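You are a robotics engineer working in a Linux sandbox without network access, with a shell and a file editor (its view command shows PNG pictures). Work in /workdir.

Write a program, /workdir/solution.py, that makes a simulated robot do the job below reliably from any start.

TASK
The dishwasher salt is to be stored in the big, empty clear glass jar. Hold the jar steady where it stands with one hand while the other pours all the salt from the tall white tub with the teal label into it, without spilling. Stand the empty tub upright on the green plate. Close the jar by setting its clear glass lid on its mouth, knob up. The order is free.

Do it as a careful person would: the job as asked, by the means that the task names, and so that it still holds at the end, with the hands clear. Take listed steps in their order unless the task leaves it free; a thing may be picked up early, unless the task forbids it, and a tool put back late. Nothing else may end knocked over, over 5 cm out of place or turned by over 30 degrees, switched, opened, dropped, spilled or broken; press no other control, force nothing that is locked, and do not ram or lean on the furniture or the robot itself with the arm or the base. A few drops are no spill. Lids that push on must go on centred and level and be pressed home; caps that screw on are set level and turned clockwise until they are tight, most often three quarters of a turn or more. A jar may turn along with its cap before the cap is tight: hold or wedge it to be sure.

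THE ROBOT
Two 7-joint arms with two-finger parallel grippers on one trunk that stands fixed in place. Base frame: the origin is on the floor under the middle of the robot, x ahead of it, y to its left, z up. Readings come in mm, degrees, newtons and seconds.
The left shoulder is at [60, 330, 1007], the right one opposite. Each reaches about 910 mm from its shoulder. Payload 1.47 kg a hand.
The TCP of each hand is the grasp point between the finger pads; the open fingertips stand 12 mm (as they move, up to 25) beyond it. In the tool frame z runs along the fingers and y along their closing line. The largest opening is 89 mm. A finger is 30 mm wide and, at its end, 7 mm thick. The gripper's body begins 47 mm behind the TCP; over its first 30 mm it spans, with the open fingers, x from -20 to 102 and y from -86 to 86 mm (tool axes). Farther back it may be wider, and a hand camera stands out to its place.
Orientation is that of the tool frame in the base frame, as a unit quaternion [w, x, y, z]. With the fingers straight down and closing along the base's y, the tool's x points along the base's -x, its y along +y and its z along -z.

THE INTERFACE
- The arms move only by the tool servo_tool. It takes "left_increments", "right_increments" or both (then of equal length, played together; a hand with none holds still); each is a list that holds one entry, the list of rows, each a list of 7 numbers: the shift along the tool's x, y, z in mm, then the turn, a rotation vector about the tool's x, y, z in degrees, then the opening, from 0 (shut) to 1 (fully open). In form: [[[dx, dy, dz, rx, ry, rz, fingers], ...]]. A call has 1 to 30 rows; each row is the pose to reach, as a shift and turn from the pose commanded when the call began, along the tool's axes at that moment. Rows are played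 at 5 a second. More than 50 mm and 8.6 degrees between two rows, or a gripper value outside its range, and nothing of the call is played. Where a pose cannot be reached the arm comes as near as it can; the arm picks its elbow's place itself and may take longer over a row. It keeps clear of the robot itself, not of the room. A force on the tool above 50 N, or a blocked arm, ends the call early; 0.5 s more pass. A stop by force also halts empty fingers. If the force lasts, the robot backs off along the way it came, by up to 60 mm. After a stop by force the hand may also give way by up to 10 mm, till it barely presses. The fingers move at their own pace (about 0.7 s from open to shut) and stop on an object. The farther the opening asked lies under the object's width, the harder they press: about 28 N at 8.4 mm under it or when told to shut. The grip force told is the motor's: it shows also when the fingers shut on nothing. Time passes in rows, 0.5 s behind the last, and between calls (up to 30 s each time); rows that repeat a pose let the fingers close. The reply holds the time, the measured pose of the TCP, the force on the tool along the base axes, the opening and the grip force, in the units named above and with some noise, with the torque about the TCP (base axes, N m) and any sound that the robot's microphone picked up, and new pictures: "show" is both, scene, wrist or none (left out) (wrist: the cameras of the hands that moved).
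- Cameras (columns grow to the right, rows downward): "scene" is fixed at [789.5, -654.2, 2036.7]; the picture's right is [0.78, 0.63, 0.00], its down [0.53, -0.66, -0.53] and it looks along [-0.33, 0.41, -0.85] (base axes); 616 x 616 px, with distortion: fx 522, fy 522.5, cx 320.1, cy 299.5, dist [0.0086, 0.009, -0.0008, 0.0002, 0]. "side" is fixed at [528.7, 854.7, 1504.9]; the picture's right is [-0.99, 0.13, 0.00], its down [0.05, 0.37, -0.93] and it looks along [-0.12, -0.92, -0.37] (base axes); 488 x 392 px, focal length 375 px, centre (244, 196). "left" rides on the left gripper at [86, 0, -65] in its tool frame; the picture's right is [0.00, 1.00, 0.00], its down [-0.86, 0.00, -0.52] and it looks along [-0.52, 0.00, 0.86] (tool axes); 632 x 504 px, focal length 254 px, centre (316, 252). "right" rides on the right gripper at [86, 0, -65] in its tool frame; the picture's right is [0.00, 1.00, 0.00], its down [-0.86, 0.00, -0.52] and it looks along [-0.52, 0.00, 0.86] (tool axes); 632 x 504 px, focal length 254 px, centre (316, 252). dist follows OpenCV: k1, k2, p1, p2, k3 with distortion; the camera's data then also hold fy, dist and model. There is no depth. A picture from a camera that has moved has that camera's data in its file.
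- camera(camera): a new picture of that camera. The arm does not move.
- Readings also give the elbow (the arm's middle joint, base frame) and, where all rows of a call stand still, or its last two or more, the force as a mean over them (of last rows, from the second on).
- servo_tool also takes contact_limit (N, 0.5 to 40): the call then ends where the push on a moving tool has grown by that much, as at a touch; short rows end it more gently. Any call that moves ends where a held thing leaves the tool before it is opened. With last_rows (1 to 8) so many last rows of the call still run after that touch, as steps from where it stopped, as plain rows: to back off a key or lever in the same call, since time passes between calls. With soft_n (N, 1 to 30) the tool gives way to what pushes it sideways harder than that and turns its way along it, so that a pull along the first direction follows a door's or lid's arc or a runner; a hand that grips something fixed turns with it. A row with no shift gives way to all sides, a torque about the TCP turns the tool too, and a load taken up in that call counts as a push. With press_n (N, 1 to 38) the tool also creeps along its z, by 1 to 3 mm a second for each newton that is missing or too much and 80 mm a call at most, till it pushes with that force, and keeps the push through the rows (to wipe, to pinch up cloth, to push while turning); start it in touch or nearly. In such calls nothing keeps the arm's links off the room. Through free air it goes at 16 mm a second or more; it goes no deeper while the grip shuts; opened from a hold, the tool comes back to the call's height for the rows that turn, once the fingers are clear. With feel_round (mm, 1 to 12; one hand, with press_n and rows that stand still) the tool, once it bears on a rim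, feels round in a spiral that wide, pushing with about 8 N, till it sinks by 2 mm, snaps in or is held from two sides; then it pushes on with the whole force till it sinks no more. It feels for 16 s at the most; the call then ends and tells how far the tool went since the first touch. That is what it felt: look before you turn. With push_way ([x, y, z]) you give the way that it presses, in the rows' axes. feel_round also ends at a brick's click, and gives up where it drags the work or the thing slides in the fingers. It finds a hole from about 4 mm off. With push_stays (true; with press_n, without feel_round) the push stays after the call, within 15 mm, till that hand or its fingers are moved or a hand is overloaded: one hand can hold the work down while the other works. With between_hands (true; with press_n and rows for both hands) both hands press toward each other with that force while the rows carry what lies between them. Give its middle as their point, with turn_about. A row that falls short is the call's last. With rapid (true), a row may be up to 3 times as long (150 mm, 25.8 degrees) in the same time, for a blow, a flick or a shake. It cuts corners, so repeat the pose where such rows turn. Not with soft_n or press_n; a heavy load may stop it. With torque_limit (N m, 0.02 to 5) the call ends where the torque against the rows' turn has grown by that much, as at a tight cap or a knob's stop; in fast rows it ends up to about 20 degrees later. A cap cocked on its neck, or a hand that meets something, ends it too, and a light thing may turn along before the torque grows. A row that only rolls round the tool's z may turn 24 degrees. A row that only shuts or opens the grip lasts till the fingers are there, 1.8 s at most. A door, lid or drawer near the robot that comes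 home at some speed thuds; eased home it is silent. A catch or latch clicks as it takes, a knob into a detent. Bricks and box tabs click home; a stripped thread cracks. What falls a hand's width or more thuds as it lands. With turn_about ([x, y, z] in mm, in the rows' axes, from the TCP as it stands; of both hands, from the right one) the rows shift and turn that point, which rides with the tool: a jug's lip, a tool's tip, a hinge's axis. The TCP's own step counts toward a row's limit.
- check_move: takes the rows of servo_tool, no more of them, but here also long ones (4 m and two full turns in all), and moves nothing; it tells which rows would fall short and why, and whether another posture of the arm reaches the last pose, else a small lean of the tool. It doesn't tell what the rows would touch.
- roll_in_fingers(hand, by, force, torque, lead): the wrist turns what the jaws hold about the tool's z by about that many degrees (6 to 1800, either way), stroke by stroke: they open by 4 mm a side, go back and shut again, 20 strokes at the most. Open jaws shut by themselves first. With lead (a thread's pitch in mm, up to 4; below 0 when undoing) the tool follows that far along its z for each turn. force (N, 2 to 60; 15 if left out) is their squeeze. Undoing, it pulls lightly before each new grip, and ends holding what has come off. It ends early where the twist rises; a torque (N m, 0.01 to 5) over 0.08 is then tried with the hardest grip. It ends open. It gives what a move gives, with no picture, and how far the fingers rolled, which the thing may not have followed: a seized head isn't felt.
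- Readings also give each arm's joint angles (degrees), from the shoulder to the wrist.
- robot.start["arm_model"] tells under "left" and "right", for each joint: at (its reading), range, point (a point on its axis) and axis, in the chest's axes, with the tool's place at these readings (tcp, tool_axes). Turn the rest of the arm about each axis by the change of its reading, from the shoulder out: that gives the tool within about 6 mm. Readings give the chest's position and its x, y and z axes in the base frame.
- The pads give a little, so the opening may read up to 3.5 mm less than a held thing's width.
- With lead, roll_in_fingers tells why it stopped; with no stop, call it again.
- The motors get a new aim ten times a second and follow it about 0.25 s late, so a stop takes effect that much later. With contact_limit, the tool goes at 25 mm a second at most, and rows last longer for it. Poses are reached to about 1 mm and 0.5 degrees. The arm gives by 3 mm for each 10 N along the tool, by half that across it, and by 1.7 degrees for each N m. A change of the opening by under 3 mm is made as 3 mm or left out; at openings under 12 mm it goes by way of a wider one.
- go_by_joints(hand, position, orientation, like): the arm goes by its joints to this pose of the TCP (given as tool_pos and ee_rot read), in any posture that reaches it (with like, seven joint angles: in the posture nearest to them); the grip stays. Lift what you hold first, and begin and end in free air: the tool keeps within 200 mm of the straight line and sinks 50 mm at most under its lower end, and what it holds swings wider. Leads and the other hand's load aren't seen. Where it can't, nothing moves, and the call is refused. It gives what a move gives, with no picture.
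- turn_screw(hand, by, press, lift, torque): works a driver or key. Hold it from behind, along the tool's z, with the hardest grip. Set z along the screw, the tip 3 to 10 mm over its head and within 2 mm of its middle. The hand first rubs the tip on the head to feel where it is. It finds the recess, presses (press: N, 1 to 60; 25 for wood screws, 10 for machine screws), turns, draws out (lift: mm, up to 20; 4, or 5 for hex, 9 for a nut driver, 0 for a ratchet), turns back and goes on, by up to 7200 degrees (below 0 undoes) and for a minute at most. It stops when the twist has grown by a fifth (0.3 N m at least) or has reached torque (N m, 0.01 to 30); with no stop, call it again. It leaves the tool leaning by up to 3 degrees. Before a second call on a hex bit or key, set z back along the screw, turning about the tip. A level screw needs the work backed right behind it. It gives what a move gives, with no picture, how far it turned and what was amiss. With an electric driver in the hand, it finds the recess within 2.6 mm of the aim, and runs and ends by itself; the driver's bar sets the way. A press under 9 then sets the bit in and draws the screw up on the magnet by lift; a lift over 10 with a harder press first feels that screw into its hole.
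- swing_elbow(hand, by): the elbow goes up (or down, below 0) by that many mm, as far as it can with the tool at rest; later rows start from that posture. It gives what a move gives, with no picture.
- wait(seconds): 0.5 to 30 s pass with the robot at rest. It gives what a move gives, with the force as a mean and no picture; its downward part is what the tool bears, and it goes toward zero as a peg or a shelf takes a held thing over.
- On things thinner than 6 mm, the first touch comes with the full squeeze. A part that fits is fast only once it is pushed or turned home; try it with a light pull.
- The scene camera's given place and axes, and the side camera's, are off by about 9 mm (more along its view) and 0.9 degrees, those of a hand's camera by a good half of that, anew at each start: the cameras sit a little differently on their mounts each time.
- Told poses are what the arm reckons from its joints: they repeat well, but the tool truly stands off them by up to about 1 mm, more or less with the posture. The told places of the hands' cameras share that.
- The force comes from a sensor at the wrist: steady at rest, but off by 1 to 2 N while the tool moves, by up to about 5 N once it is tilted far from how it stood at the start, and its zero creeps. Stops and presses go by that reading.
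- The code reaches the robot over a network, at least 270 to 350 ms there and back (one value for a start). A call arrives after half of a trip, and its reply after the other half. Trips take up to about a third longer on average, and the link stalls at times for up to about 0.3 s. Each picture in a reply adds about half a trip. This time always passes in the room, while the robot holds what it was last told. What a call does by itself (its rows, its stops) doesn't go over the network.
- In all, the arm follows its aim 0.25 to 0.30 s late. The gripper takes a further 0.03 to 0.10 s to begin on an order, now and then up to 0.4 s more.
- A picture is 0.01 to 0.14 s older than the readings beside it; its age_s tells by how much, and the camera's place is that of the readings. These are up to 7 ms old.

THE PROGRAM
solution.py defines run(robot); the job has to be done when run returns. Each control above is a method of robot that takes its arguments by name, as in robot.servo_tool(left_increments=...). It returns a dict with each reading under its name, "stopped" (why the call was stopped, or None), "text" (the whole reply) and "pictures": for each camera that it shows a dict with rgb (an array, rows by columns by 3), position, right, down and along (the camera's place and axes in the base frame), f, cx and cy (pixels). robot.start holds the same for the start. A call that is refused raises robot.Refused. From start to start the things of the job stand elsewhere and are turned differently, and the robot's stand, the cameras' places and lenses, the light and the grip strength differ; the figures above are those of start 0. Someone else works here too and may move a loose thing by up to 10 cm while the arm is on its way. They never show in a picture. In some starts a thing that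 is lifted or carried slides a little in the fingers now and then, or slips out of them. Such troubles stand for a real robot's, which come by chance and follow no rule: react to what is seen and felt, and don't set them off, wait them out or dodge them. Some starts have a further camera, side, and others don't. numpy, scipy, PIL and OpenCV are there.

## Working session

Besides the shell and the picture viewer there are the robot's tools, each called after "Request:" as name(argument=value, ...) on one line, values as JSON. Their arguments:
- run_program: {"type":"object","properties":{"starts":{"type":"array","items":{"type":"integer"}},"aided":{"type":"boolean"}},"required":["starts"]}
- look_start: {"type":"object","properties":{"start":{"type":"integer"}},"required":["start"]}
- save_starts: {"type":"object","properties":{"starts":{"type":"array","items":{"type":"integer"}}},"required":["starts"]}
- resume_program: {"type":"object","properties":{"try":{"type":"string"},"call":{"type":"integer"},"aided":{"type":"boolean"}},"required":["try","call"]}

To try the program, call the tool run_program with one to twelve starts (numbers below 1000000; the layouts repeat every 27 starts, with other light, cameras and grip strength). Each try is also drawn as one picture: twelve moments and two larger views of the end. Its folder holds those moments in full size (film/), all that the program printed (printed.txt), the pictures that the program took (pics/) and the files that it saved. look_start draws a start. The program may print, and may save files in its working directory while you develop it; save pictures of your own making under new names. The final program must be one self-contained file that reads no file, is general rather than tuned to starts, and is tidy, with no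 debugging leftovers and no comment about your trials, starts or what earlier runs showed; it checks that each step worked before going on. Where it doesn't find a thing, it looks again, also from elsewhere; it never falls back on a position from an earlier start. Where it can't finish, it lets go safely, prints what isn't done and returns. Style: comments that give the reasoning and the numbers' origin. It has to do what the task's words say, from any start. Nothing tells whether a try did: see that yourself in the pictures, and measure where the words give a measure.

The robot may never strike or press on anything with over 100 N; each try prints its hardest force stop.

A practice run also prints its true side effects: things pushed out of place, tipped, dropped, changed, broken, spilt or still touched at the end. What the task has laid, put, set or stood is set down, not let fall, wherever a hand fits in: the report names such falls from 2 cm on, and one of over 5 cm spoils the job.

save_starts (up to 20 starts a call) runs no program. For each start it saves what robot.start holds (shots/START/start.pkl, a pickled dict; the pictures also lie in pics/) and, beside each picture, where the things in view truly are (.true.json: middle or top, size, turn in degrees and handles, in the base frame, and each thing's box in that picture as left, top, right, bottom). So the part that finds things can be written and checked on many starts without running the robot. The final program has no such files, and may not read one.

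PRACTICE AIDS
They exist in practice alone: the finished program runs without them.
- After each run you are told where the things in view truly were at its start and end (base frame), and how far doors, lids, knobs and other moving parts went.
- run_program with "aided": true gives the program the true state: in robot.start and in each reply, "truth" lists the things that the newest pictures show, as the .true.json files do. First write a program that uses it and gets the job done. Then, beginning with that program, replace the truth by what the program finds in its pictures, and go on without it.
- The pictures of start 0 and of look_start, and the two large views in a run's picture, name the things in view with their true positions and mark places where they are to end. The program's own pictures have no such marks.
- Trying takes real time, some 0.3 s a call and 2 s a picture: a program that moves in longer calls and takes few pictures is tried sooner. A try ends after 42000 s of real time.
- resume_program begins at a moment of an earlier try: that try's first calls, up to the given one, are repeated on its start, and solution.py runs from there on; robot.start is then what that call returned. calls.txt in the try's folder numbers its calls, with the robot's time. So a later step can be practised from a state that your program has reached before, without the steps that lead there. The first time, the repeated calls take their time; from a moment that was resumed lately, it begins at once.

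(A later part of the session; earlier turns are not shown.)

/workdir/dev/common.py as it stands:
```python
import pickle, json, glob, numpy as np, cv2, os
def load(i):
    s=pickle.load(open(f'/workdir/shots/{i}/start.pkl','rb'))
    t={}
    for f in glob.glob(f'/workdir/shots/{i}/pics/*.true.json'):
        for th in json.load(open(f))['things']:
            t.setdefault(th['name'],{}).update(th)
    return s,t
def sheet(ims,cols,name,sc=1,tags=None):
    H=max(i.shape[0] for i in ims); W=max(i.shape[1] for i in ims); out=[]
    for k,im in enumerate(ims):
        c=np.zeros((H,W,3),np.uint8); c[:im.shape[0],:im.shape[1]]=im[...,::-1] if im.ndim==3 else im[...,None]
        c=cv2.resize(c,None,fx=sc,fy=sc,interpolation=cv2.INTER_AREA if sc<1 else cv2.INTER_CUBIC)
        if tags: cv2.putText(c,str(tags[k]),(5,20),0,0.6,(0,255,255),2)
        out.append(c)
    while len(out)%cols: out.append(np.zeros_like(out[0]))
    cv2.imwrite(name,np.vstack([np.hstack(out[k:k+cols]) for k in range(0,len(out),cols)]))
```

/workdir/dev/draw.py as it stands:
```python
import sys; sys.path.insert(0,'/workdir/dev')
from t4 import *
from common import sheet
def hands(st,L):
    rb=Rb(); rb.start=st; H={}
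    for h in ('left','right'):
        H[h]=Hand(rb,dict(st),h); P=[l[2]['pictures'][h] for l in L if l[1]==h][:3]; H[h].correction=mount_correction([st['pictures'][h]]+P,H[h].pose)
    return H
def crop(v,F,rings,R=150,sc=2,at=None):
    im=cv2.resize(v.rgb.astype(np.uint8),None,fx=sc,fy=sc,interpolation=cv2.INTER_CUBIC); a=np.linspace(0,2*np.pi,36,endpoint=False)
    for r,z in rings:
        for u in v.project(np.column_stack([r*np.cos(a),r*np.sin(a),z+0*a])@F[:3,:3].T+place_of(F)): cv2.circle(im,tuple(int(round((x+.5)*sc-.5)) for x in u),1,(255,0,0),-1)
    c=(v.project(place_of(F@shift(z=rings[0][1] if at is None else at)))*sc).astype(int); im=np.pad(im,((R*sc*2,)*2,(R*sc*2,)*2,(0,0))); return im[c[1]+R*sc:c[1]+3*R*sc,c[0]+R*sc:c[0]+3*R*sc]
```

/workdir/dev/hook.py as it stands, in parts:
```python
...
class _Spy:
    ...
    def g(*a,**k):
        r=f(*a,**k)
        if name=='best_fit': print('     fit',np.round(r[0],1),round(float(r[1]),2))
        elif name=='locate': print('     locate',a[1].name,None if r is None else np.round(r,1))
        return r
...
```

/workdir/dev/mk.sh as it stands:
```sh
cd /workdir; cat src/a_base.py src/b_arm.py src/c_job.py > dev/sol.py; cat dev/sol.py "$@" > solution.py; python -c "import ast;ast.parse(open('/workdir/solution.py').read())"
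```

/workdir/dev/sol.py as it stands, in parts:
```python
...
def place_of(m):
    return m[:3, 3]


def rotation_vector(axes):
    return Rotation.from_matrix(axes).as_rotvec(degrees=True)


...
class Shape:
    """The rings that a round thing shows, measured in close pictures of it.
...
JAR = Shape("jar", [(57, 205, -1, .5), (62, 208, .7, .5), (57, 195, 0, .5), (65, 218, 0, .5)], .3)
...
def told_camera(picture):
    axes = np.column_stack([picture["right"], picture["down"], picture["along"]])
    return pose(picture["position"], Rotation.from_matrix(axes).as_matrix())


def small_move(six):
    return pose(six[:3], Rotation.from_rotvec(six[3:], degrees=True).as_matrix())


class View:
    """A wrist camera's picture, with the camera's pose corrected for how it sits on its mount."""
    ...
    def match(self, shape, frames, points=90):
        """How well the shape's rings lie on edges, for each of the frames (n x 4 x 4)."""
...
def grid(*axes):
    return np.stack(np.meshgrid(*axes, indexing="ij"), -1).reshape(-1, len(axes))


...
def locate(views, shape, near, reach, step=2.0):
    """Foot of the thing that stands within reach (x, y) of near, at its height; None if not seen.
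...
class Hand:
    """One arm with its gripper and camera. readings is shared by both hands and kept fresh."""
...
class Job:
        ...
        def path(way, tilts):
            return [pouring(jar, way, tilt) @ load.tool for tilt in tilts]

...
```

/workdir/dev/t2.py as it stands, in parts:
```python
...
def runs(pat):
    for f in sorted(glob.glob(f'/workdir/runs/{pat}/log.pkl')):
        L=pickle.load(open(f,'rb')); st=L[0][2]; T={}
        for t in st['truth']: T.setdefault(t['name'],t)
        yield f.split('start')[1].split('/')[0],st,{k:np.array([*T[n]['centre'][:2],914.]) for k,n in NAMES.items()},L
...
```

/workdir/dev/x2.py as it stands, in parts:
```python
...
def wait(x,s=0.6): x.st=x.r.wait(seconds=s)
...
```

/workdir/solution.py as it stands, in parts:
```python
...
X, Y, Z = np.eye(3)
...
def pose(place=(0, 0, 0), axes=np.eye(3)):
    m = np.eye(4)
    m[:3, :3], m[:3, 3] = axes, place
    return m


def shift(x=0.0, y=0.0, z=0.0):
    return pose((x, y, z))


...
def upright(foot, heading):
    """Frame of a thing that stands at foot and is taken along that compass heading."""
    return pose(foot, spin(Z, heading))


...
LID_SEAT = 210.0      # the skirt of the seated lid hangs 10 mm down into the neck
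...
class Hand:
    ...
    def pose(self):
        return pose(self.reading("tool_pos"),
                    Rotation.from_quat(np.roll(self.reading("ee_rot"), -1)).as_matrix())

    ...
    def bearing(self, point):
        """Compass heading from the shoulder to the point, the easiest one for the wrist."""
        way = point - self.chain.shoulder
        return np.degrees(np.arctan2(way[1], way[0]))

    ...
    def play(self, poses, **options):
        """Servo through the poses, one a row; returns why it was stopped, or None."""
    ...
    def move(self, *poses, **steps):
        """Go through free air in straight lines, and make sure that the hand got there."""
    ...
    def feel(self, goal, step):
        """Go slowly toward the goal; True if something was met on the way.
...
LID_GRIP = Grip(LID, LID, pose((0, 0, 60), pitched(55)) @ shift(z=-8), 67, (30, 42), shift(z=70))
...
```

View /workdir/v/a.png

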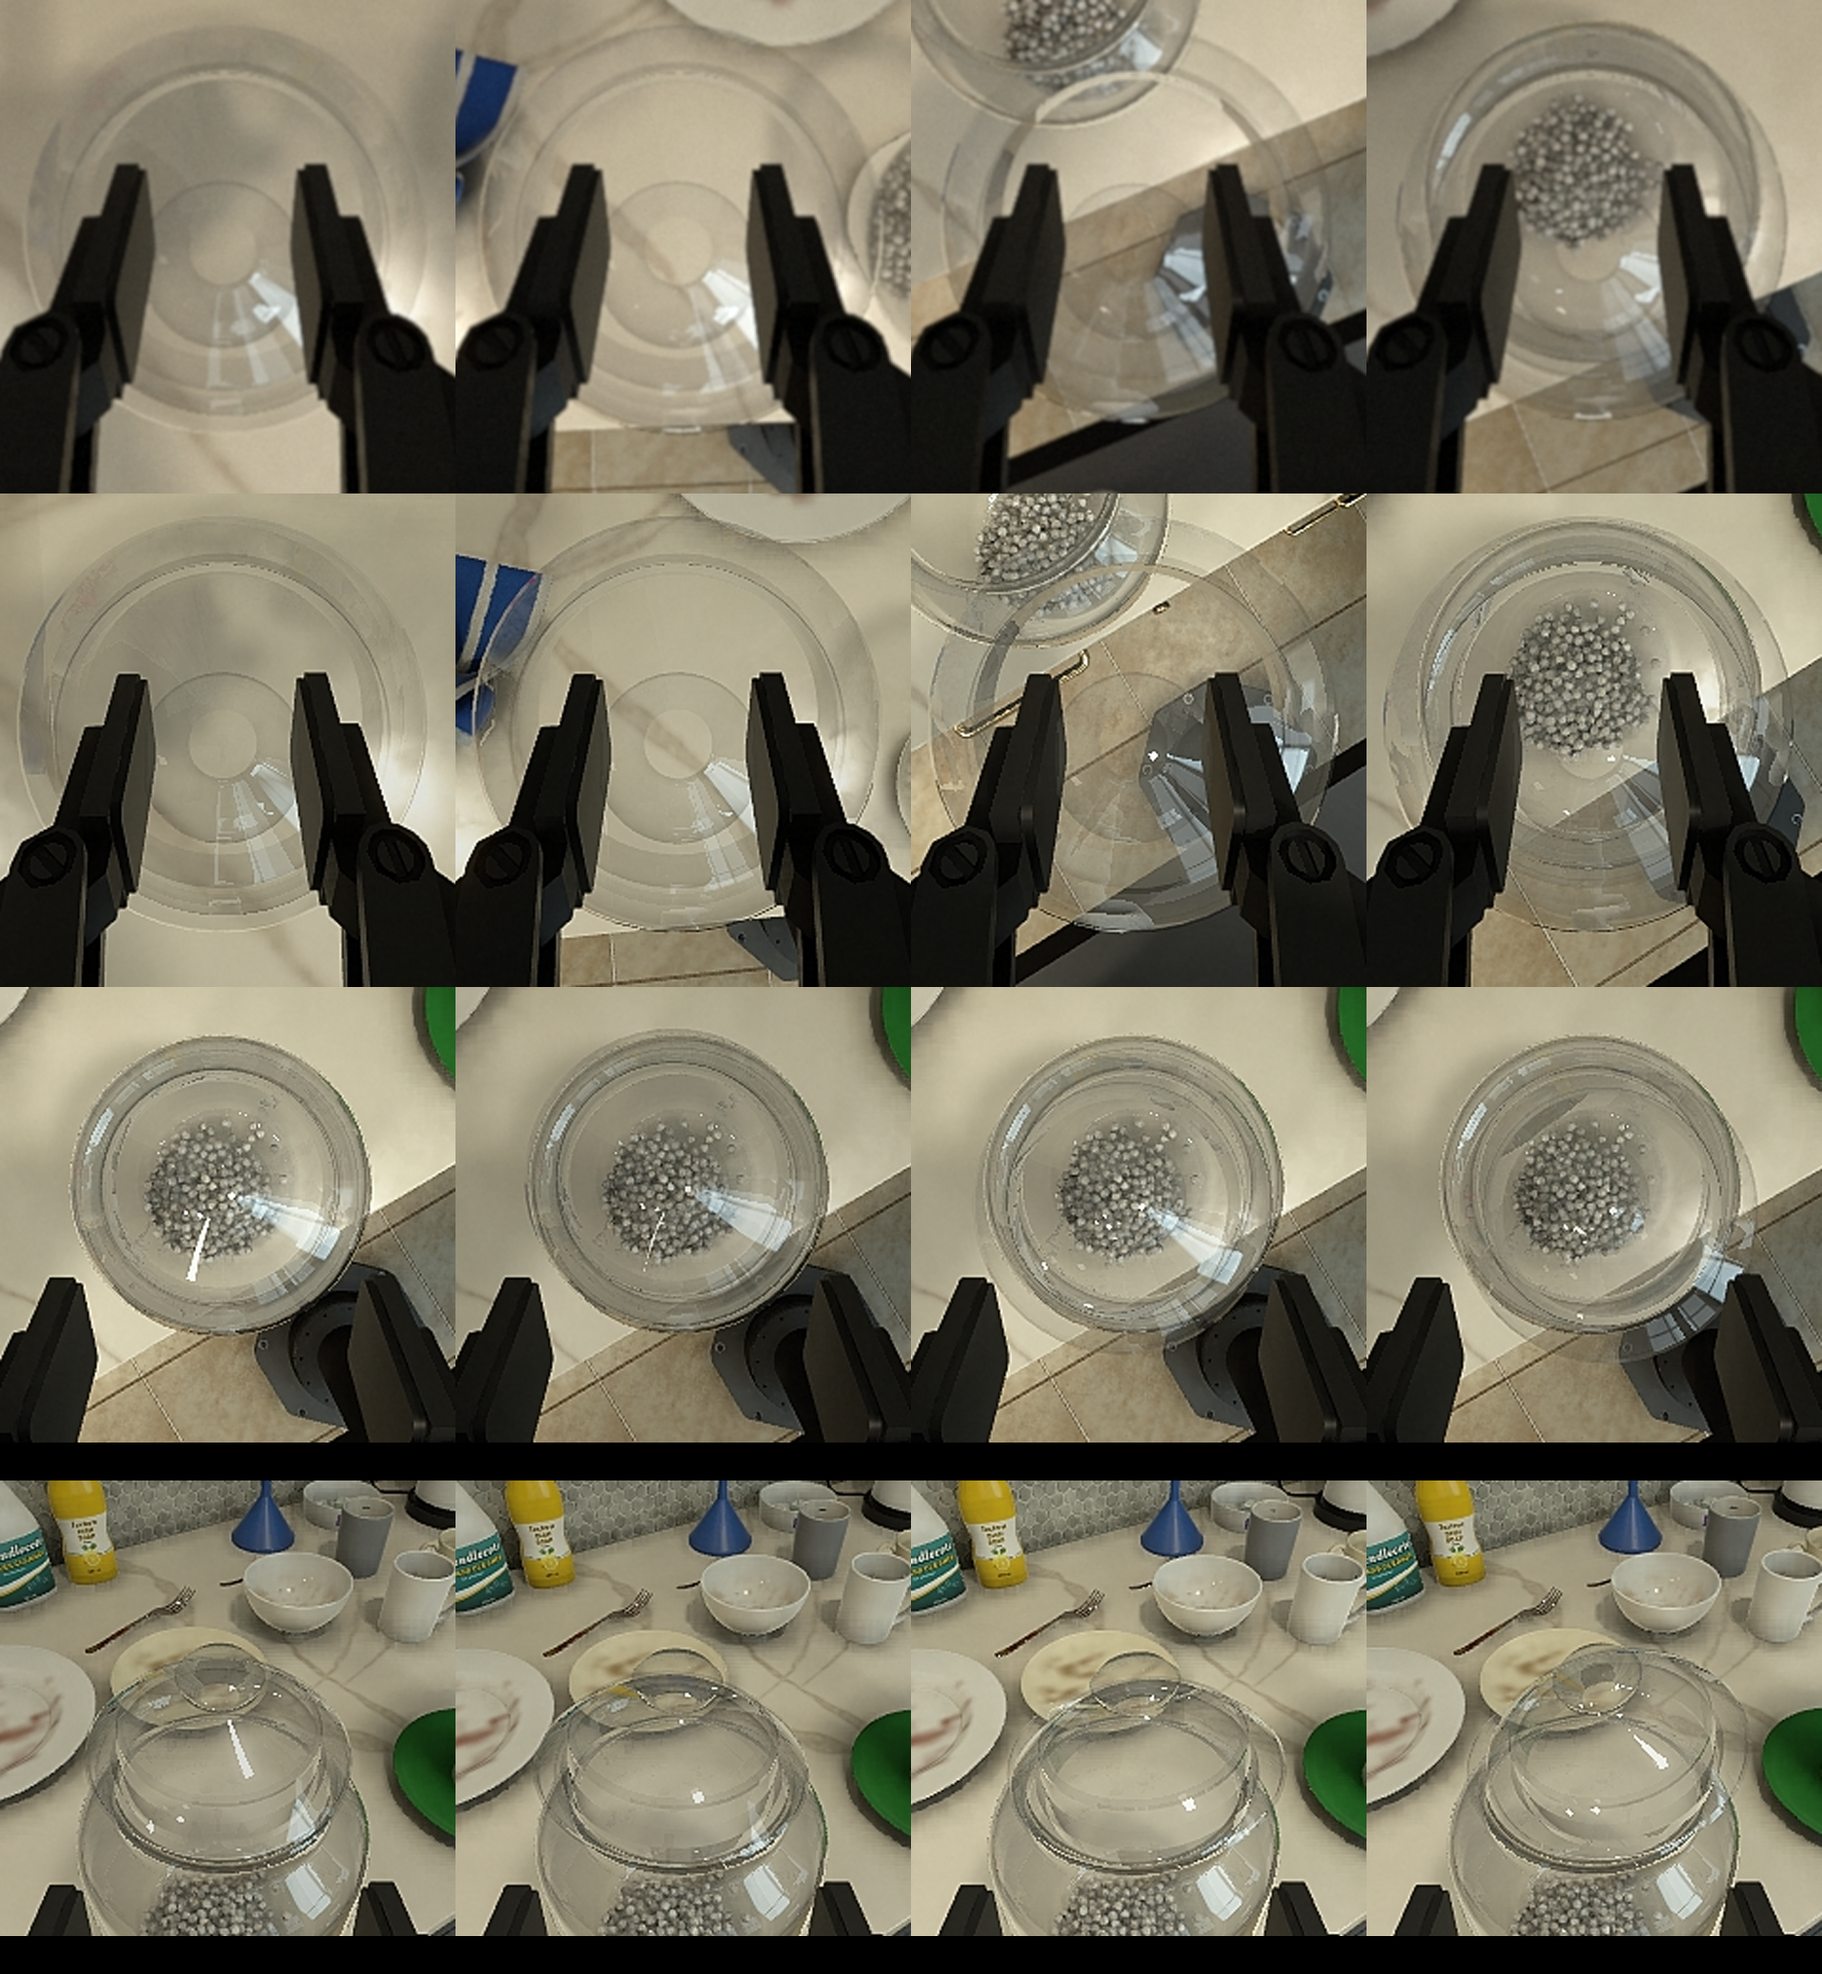

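```bash
cd /workdir; cat > /tmp/v.py <<'E'
import sys; sys.path.insert(0,'/workdir/dev')
from draw import *
for i,st,T,L in runs('009_start[12][04]'):
  for h in ('left','right'):
    H=Hand(type('R',(),{'start':st}),dict(st),h); print(i,h,'start',place_of(H.mount).round(1),st[h+'_tool_pos'],st[h+'_ee_rot'])
    A=[]
    for k,(tag,hh,r,n) in enumerate(L[1:],1):
        if hh==h: H.readings=r; m=np.linalg.inv(H.pose)@told_camera(r['pictures'][h]); A.append(np.r_[place_of(m),rotation_vector(H.mount[:3,:3].T@m[:3,:3])])
    print('   mean',np.mean(A,0),'sd',np.std(A,0))
print(L[5][2].keys())
E
python /tmp/v.py; grep -E "^(8[0-9]|9[0-9]) servo|^1[0-9] servo|^[0-9] servo" runs/010_start20/out.txt | cut -c1-90,130-220| head -20
```

```text
14 left start [ 86.    0.2 -64.8] [327.3, 330.2, 1230.3] [0.002, -0.001, 1.0, 0.0]
   mean [ 86.53  -0.12 -64.65  -0.02   0.04  -0.  ] sd [0.19 0.39 0.35 0.07 0.07 0.06]
14 right start [ 86.7   0.1 -64.9] [327.0, -330.0, 1229.5] [0.0, 0.0, 1.0, 0.0]
   mean [ 86.36   0.14 -64.98   0.04   0.02   0.  ] sd [0.2  0.41 0.24 0.05 0.07 0.06]
20 left start [ 86.2  -0.4 -64.9] [433.8, 329.9, 1229.6] [0.0, 0.0, 1.0, 0.0]
   mean [ 86.38   0.37 -64.74   0.04   0.07   0.03] sd [0.38 0.25 0.32 0.05 0.06 0.04]
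20 right start [ 86.    0.3 -64.9] [326.9, -330.1, 1229.4] [0.0, 0.001, 1.0, -0.001]
   mean [ 86.68  -0.33 -64.67  -0.06   0.04  -0.  ] sd [0.13 0.43 0.28 0.05 0.06 0.05]
dict_keys(['stopped', 'text', 'time_s', 'left_tool_pos', 'left_ee_rot', 'left_ft_force', 'left_wrist_torque', 'left_gripper_width', 'left_grasp_force', 'left_joint angles', 'left_elbow', 'right_tool_pos', 'right_ee_rot', 'right_ft_force', 'right_wrist_torque', 'right_gripper_width', 'right_grasp_force', 'right_joint angles', 'right_elbow', 'chest position', 'chest axes', 'truth', 'pictures', 'arm_model', 'left_mean force', 'right_mean force', "left joints allow a turn about the tool's z of", 'taken', "right joints allow a turn about the tool's z of"])
2 servo_tool left 163.0 [563.4, 39.0, 1250.7] F [-0.1, -0.2, -2.0] w 37.4 27.9 q [73, -2, 
4 servo_tool left 164.6 [564.3, 38.6, 1216.7] F [0.2, 0.1, -2.2] w 37.4 28.1 q [72, -5, -4
5 servo_tool left 167.8 [564.1, 38.2, 1199.6] F [-0.3, 0.1, -2.3] w 37.4 28.3 q [72, -5, - row 11 (left hand): the force on the tool changed by as much as was asked; the commanded p
6 servo_tool left 169.2 [563.7, 38.1, 1199.1] F [-1.3, 0.0, -1.4] w 37.4 28.0 q [72, -5, - row 3 (left hand): the force on the tool changed by as much as was asked; the commanded po
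8 servo_tool left 171.5 [564.2, 38.3, 1199.5] F [-0.1, 0.2, -0.2] w 66.8 0.1 q [72, -5, -4
9 servo_tool left 173.6 [534.8, 55.4, 1248.5] F [-0.1, -0.2, -0.3] w 66.8 0.1 q [71, -11, 
10 servo_tool left 174.7 [527.1, 56.4, 1255.1] F [-0.3, 0.3, 0.3] w 66.8 0.1 q [71, -8, -3
12 servo_tool left 177.2 [443.2, 105.4, 1210.5] F [0.2, 0.1, 0.1] w 66.8 0.1 q [44, -44, -
14 servo_tool left 179.6 [562.1, 37.6, 1260.3] F [0.7, -0.1, -0.2] w 66.8 0.1 q [73, -1, -
15 servo_tool left 183.2 [562.5, 38.2, 1190.0] F [-0.1, 0.1, 0.0] w 66.8 0.0 q [72, -6, -4
16 servo_tool left 185.3 [562.1, 38.3, 1191.4] F [0.5, -1.0, 2.4] w 37.4 28.0 q [72, -6, -
17 servo_tool left 187.3 [562.7, 38.7, 1249.6] F [0.0, 0.0, -2.1] w 37.4 27.5 q [71, -2, -
19 servo_tool left 189.7 [559.6, 47.3, 1250.7] F [-0.1, 0.0, -2.2] w 37.4 27.5 q [71, -4, 
80 servo_tool left 281.4 [527.4, 56.3, 1254.3] F [0.1, 0.2, -0.1] w 66.8 0.1 q [78, -9, -4
82 servo_tool left 283.9 [442.2, 105.2, 1210.3] F [0.5, 0.0, -0.4] w 66.8 0.1 q [48, -45, 
84 servo_tool left 286.3 [567.4, 36.9, 1263.0] F [0.5, 0.9, -0.1] w 66.8 0.1 q [84, 0, -54
85 servo_tool left 290.2 [567.1, 35.8, 1192.4] F [0.2, 0.2, 0.4] w 66.8 0.0 q [83, -6, -50
86 servo_tool left 292.4 [565.5, 34.4, 1196.0] F [-2.3, -0.8, 3.2] w 38.1 27.3 q [83, -6, 
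87 servo_tool left 294.5 [568.2, 37.4, 1248.7] F [0.3, 0.3, -2.1] w 38.1 27.9 q [81, -2, -
88 servo_tool left 295.6 [567.8, 36.3, 1253.0] F [0.3, 0.4, -1.9] w 38.1 27.4 q [81, -1, -
```

```bash
cd /workdir; cat > dev/x5.py <<'E'


def run(robot):
    L=pickle.load(open('/workdir/runs/009_start20/log.pkl','rb')); st=L[0][2]
    class Rb:
        start=st
        def __getattr__(s,n): return getattr(robot,n)
    rd={**st,**robot.start}; h=Hand(Rb(),dict(st),'left'); h.readings=rd; h.opening=0.0
    def truth():
        r=robot.camera(camera='left'); T={}
        for t in r['truth']: T.setdefault(t['name'],t)
        return T['glass jar'],T['glass jar lid']
    j,l=truth(); jar=np.array([*j['centre'][:2],914.]); b=h.bearing(jar); g=shift(z=30)@upright(jar+LID_SEAT*Z,b)@LID_GRIP.tool
    h.move(g)
    for k in range(6):
        h.play([g]*(1 if k<3 else 3)); e=place_of(h.pose)-place_of(g); a=rotation_vector(h.pose[:3,:3]@g[:3,:3].T); rd.update(robot.wait(seconds=.5)); print('E',e.round(1),a.round(2),(place_of(h.pose)-place_of(g)).round(1))
    for k in range(4):
        rd.update(robot.servo_tool(left_increments=[[[0,0,0,0,0,0,0]]])); print('Z',(place_of(h.pose)-place_of(g)).round(1))
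    for off in ((0,0),(5,0),(0,-7),(-7,6)):
        j,l=truth(); jar=np.array([*j['centre'][:2],914.])
        F=upright(jar+LID_SEAT*Z+np.r_[off,0],b); g=F@LID_GRIP.tool
        h.move(shift(z=25)@g); h.feel(shift(z=-15)@g,2); j,l=truth(); t0=rd['time_s']
        print('off',off,'height',round(h.pose[2,3]-g[2,3],1),'held',np.array(l['centre'])-j['centre'],l['tilt'],'jar',j['centre'],j['tilt'])
        h.play([h.pose]*3,press_n=8,feel_round=8,push_way=(-Z@h.pose[:3,:3]).tolist()); j,l=truth()
        print('FR',round(rd['time_s']-t0,1),(place_of(h.pose)-place_of(g)).round(1),np.array(l['centre'])-j['centre'],l['tilt'],'jar',j['centre'],j['tilt'],rd['stopped'],[x for x in rd['text'].split('\n') if 'fe' in x])
        h.move(shift(z=25)@h.pose)
E
sh dev/mk.sh dev/x5.py dev/hook.py; sed -i 's/\[:600\]/[:2500]/' solution.py
```

```text
(no output)
```

Request:
resume_program(try="009_start20", call=82, aided=true)

```text
start 20: the program ran to its end; ended at 278 s after 52 calls; force stops 0; side effects: jar lid is still touched; picture: runs/011_start20/film.png
truly, at the start (base frame, mm): glass jar middle [565.0, 35.0, 1024.0], turned -82.0 degrees; softener salt tub middle [765.0, -246.0, 979.0], turned 179.0 degrees; side plate middle [555.0, -284.0, 924.0], turned -78.0 degrees; glass jar lid middle [687.0, 281.0, 948.0], turned -179.0 degrees; dish cloth middle [702.0, 482.0, 927.0], its own corners [[622.0, 519.0, 915.0], [635.0, 460.0, 916.0], [769.0, 380.0, 915.0], [778.0, 589.0, 915.0]], 53% lying open
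truly, at the end (base frame, mm): glass jar middle [561.0, 34.0, 1024.0], turned -88.0 degrees; softener salt tub middle [552.0, -285.0, 985.0], turned 177.0 degrees; side plate middle [555.0, -284.0, 924.0], turned -78.0 degrees; glass jar lid middle [557.0, 34.0, 1181.0], turned 159.0 degrees; side plate middle [860.0, -90.0, 924.0], turned -90.0 degrees
E [-0.2 -0.  -0.6] [-0.04  0.06  0.02] [-0.2  0.1 -0.5]
E [ 1.  -0.4 -0.1] [0.03 0.04 0.16] [ 0.8 -0.4 -0.2]
E [0.2 0.1 0.3] [-0.04  0.06  0.02] [0.3 0.1 0.3]
E [-0.5  0.5 -0.3] [-0.07  0.06  0.13] [-0.4  0.5 -0.3]
E [ 0.5 -0.1  0. ] [ 0.36 -0.24 -0.35] [ 0.5 -0.1  0. ]
E [-0.4  0.1 -0.4] [-0.01  0.16  0.01] [-0.3  0.1 -0.3]
Z [-0.3  0.1 -0.3]
Z [-0.3  0.1 -0.3]
Z [-0.3  0.1 -0.3]
Z [-0.3  0.1 -0.3]
off (0, 0) height 0.2 held [  1.  -1. 132.] 0 jar [563.0, 36.0, 1024.0] 0
FR 17.9 [0.4 5.1 0.6] [  2.   4. 131.] 1 jar [563.0, 36.0, 1025.0] 1 None []
off (5, 0) height 7.6 held [  6.  -1. 139.] 0 jar [562.0, 35.0, 1024.0] 0
FR 18.4 [-4.6  2.1  0. ] [  2.   3. 132.] 0 jar [562.0, 34.0, 1024.0] 0 None []
off (0, -7) height 8.8 held [  1.  -7. 141.] 0 jar [562.0, 34.0, 1024.0] 0
FR 8.9 [-3.6  4.4  0. ] [ -2.  -3. 132.] 0 jar [562.0, 34.0, 1024.0] 0 stopped in row 3 (left hand): it sank and bears again, or is held from two sides; the commanded pose is now the measured one []
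off (-7, 6) height 10.4 held [ -5.   6. 142.] 0 jar [562.0, 34.0, 1024.0] 0
FR 16.2 [ 0.5 -6.3  0. ] [ -4.  -1. 132.] 0 jar [561.0, 34.0, 1024.0] 0 stopped in row 3 (left hand): it sank and bears again, or is held from two sides; the commanded pose is now the measured one []
```

```bash
cd /workdir; cat > /tmp/v.py <<'E'
import sys; sys.path.insert(0,'/workdir/dev')
from draw import *
def top(v,sh,near,reach=130):
    o=grid(np.arange(-reach,reach+1,2.),np.arange(-reach,reach+1,2.)); F=np.tile(pose(near),(len(o),1,1)); F[:,:2,3]+=o; s=v.match(sh,F,48)
    n=np.linalg.norm(o,axis=1); return 'near',o[n<10][s[n<10].argmax()],s[n<10].max().round(2),'far',o[n>15][s[n>15].argmax()],s[n>15].max().round(2)
for i,st,T,L in runs('009_start[12][04]'):
    H=hands(st,L); jar=np.array([*truth(L[22][2])['glass jar']['centre'][:2],914.])
    for k in (22,29,30): print(i,k,*top(View(L[k][2]['pictures']['left'],H['left'].correction),JAR,jar))
L2=pickle.load(open('/workdir/runs/010_start20/log.pkl','rb'))[1:]
for k in (1,6,11,16,21): print(k,*top(View(L2[k][2]['pictures']['left'],H['left'].correction),JAR,jar))
# greedy ring choice for the slanting view
DS=pickle.load(open('/workdir/dev/ds.pkl','rb')); VV=[]
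for i,st,T,L in runs('009*'):
    H=hands(st,L); v0=View(L[7][2]['pictures']['left'],H['left'].correction); VV.append((View(L[8][2]['pictures']['left'],H['left'].correction),locate([v0],JAR,T['jar'],(10,10))))
for i,st,T,D,M in DS[:10]:
    c=small_move(M['left']); VV.append((View(D['holdpre','left']['pictures']['left'],c),locate([View(D['jar_top','left']['pictures']['left'],c)],JAR,T['jar'],(10,10))))
R=[]
for r in np.arange(46,96,1.):
  for z in np.arange(140,226,2.):
    for s,e in ((1,0),(0,1)):
        m=np.array([v.match(Shape('',[(r,z,s,e)],0),pose(p)[None])[0] for v,p in VV]); R.append((r,z,s,m[:4].mean(),m[4:].mean(),m.std()))
R=np.array(R)
for name,val in (('plus',np.where(R[:,2]==1,R[:,3]+R[:,4],-9)),('minus',np.where(R[:,2]==1,-R[:,3]-R[:,4],-9)),('edge',np.where(R[:,2]==0,R[:,3]+R[:,4],-9))):
    val=val.copy(); print(name)
    for _ in range(5):
        k=val.argmax(); print('  ',R[k]); val[np.hypot(R[:,0]-R[k,0],R[:,1]-R[k,1])<7]=-9
E
python /tmp/v.py
```

```text
14 22 near [ 4. -2.] 0.6 far [130. -78.] 0.31
14 29 near [ 2. -2.] 0.42 far [ 92. -84.] 0.61
14 30 near [ 4. -2.] 0.45 far [-10. -20.] 0.27
20 22 near [ 0. -2.] 0.64 far [  6. -14.] 0.23
20 29 near [-4. -2.] 0.43 far [120. -78.] 0.44
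20 30 near [ 2. -2.] 0.45 far [18. -6.] 0.27
1 near [ 0. -2.] 0.5 far [ 16. -12.] 0.3
6 near [0. 0.] 0.45 far [14.  8.] 0.25
11 near [ 0. -2.] 0.45 far [-14.  -8.] 0.36
16 near [ 0. -2.] 0.45 far [  0. -18.] 0.35
21 near [ 0. -2.] 0.43 far [ 16. -10.] 0.26
plus
   [ 61.   184.     1.     0.36   0.53   0.12]
   [ 63.   210.     1.     0.36   0.45   0.06]
   [ 90.   158.     1.     0.34   0.39   0.09]
   [ 70.   222.     1.     0.33   0.32   0.09]
   [ 64.   192.     1.     0.25   0.38   0.1 ]
minus
   [ 57.   212.     1.    -0.33  -0.38   0.1 ]
   [ 86.   152.     1.    -0.37  -0.35   0.06]
   [ 66.   184.     1.    -0.3   -0.27   0.1 ]
   [ 49.   198.     1.    -0.24  -0.33   0.15]
   [ 84.   170.     1.    -0.31  -0.23   0.11]
edge
   [ 54.   194.     0.     0.44   0.53   0.07]
   [ 61.   188.     0.     0.46   0.45   0.07]
   [ 90.   160.     0.     0.43   0.47   0.06]
   [ 83.   170.     0.     0.46   0.42   0.04]
   [ 62.   210.     0.     0.38   0.4    0.07]
```

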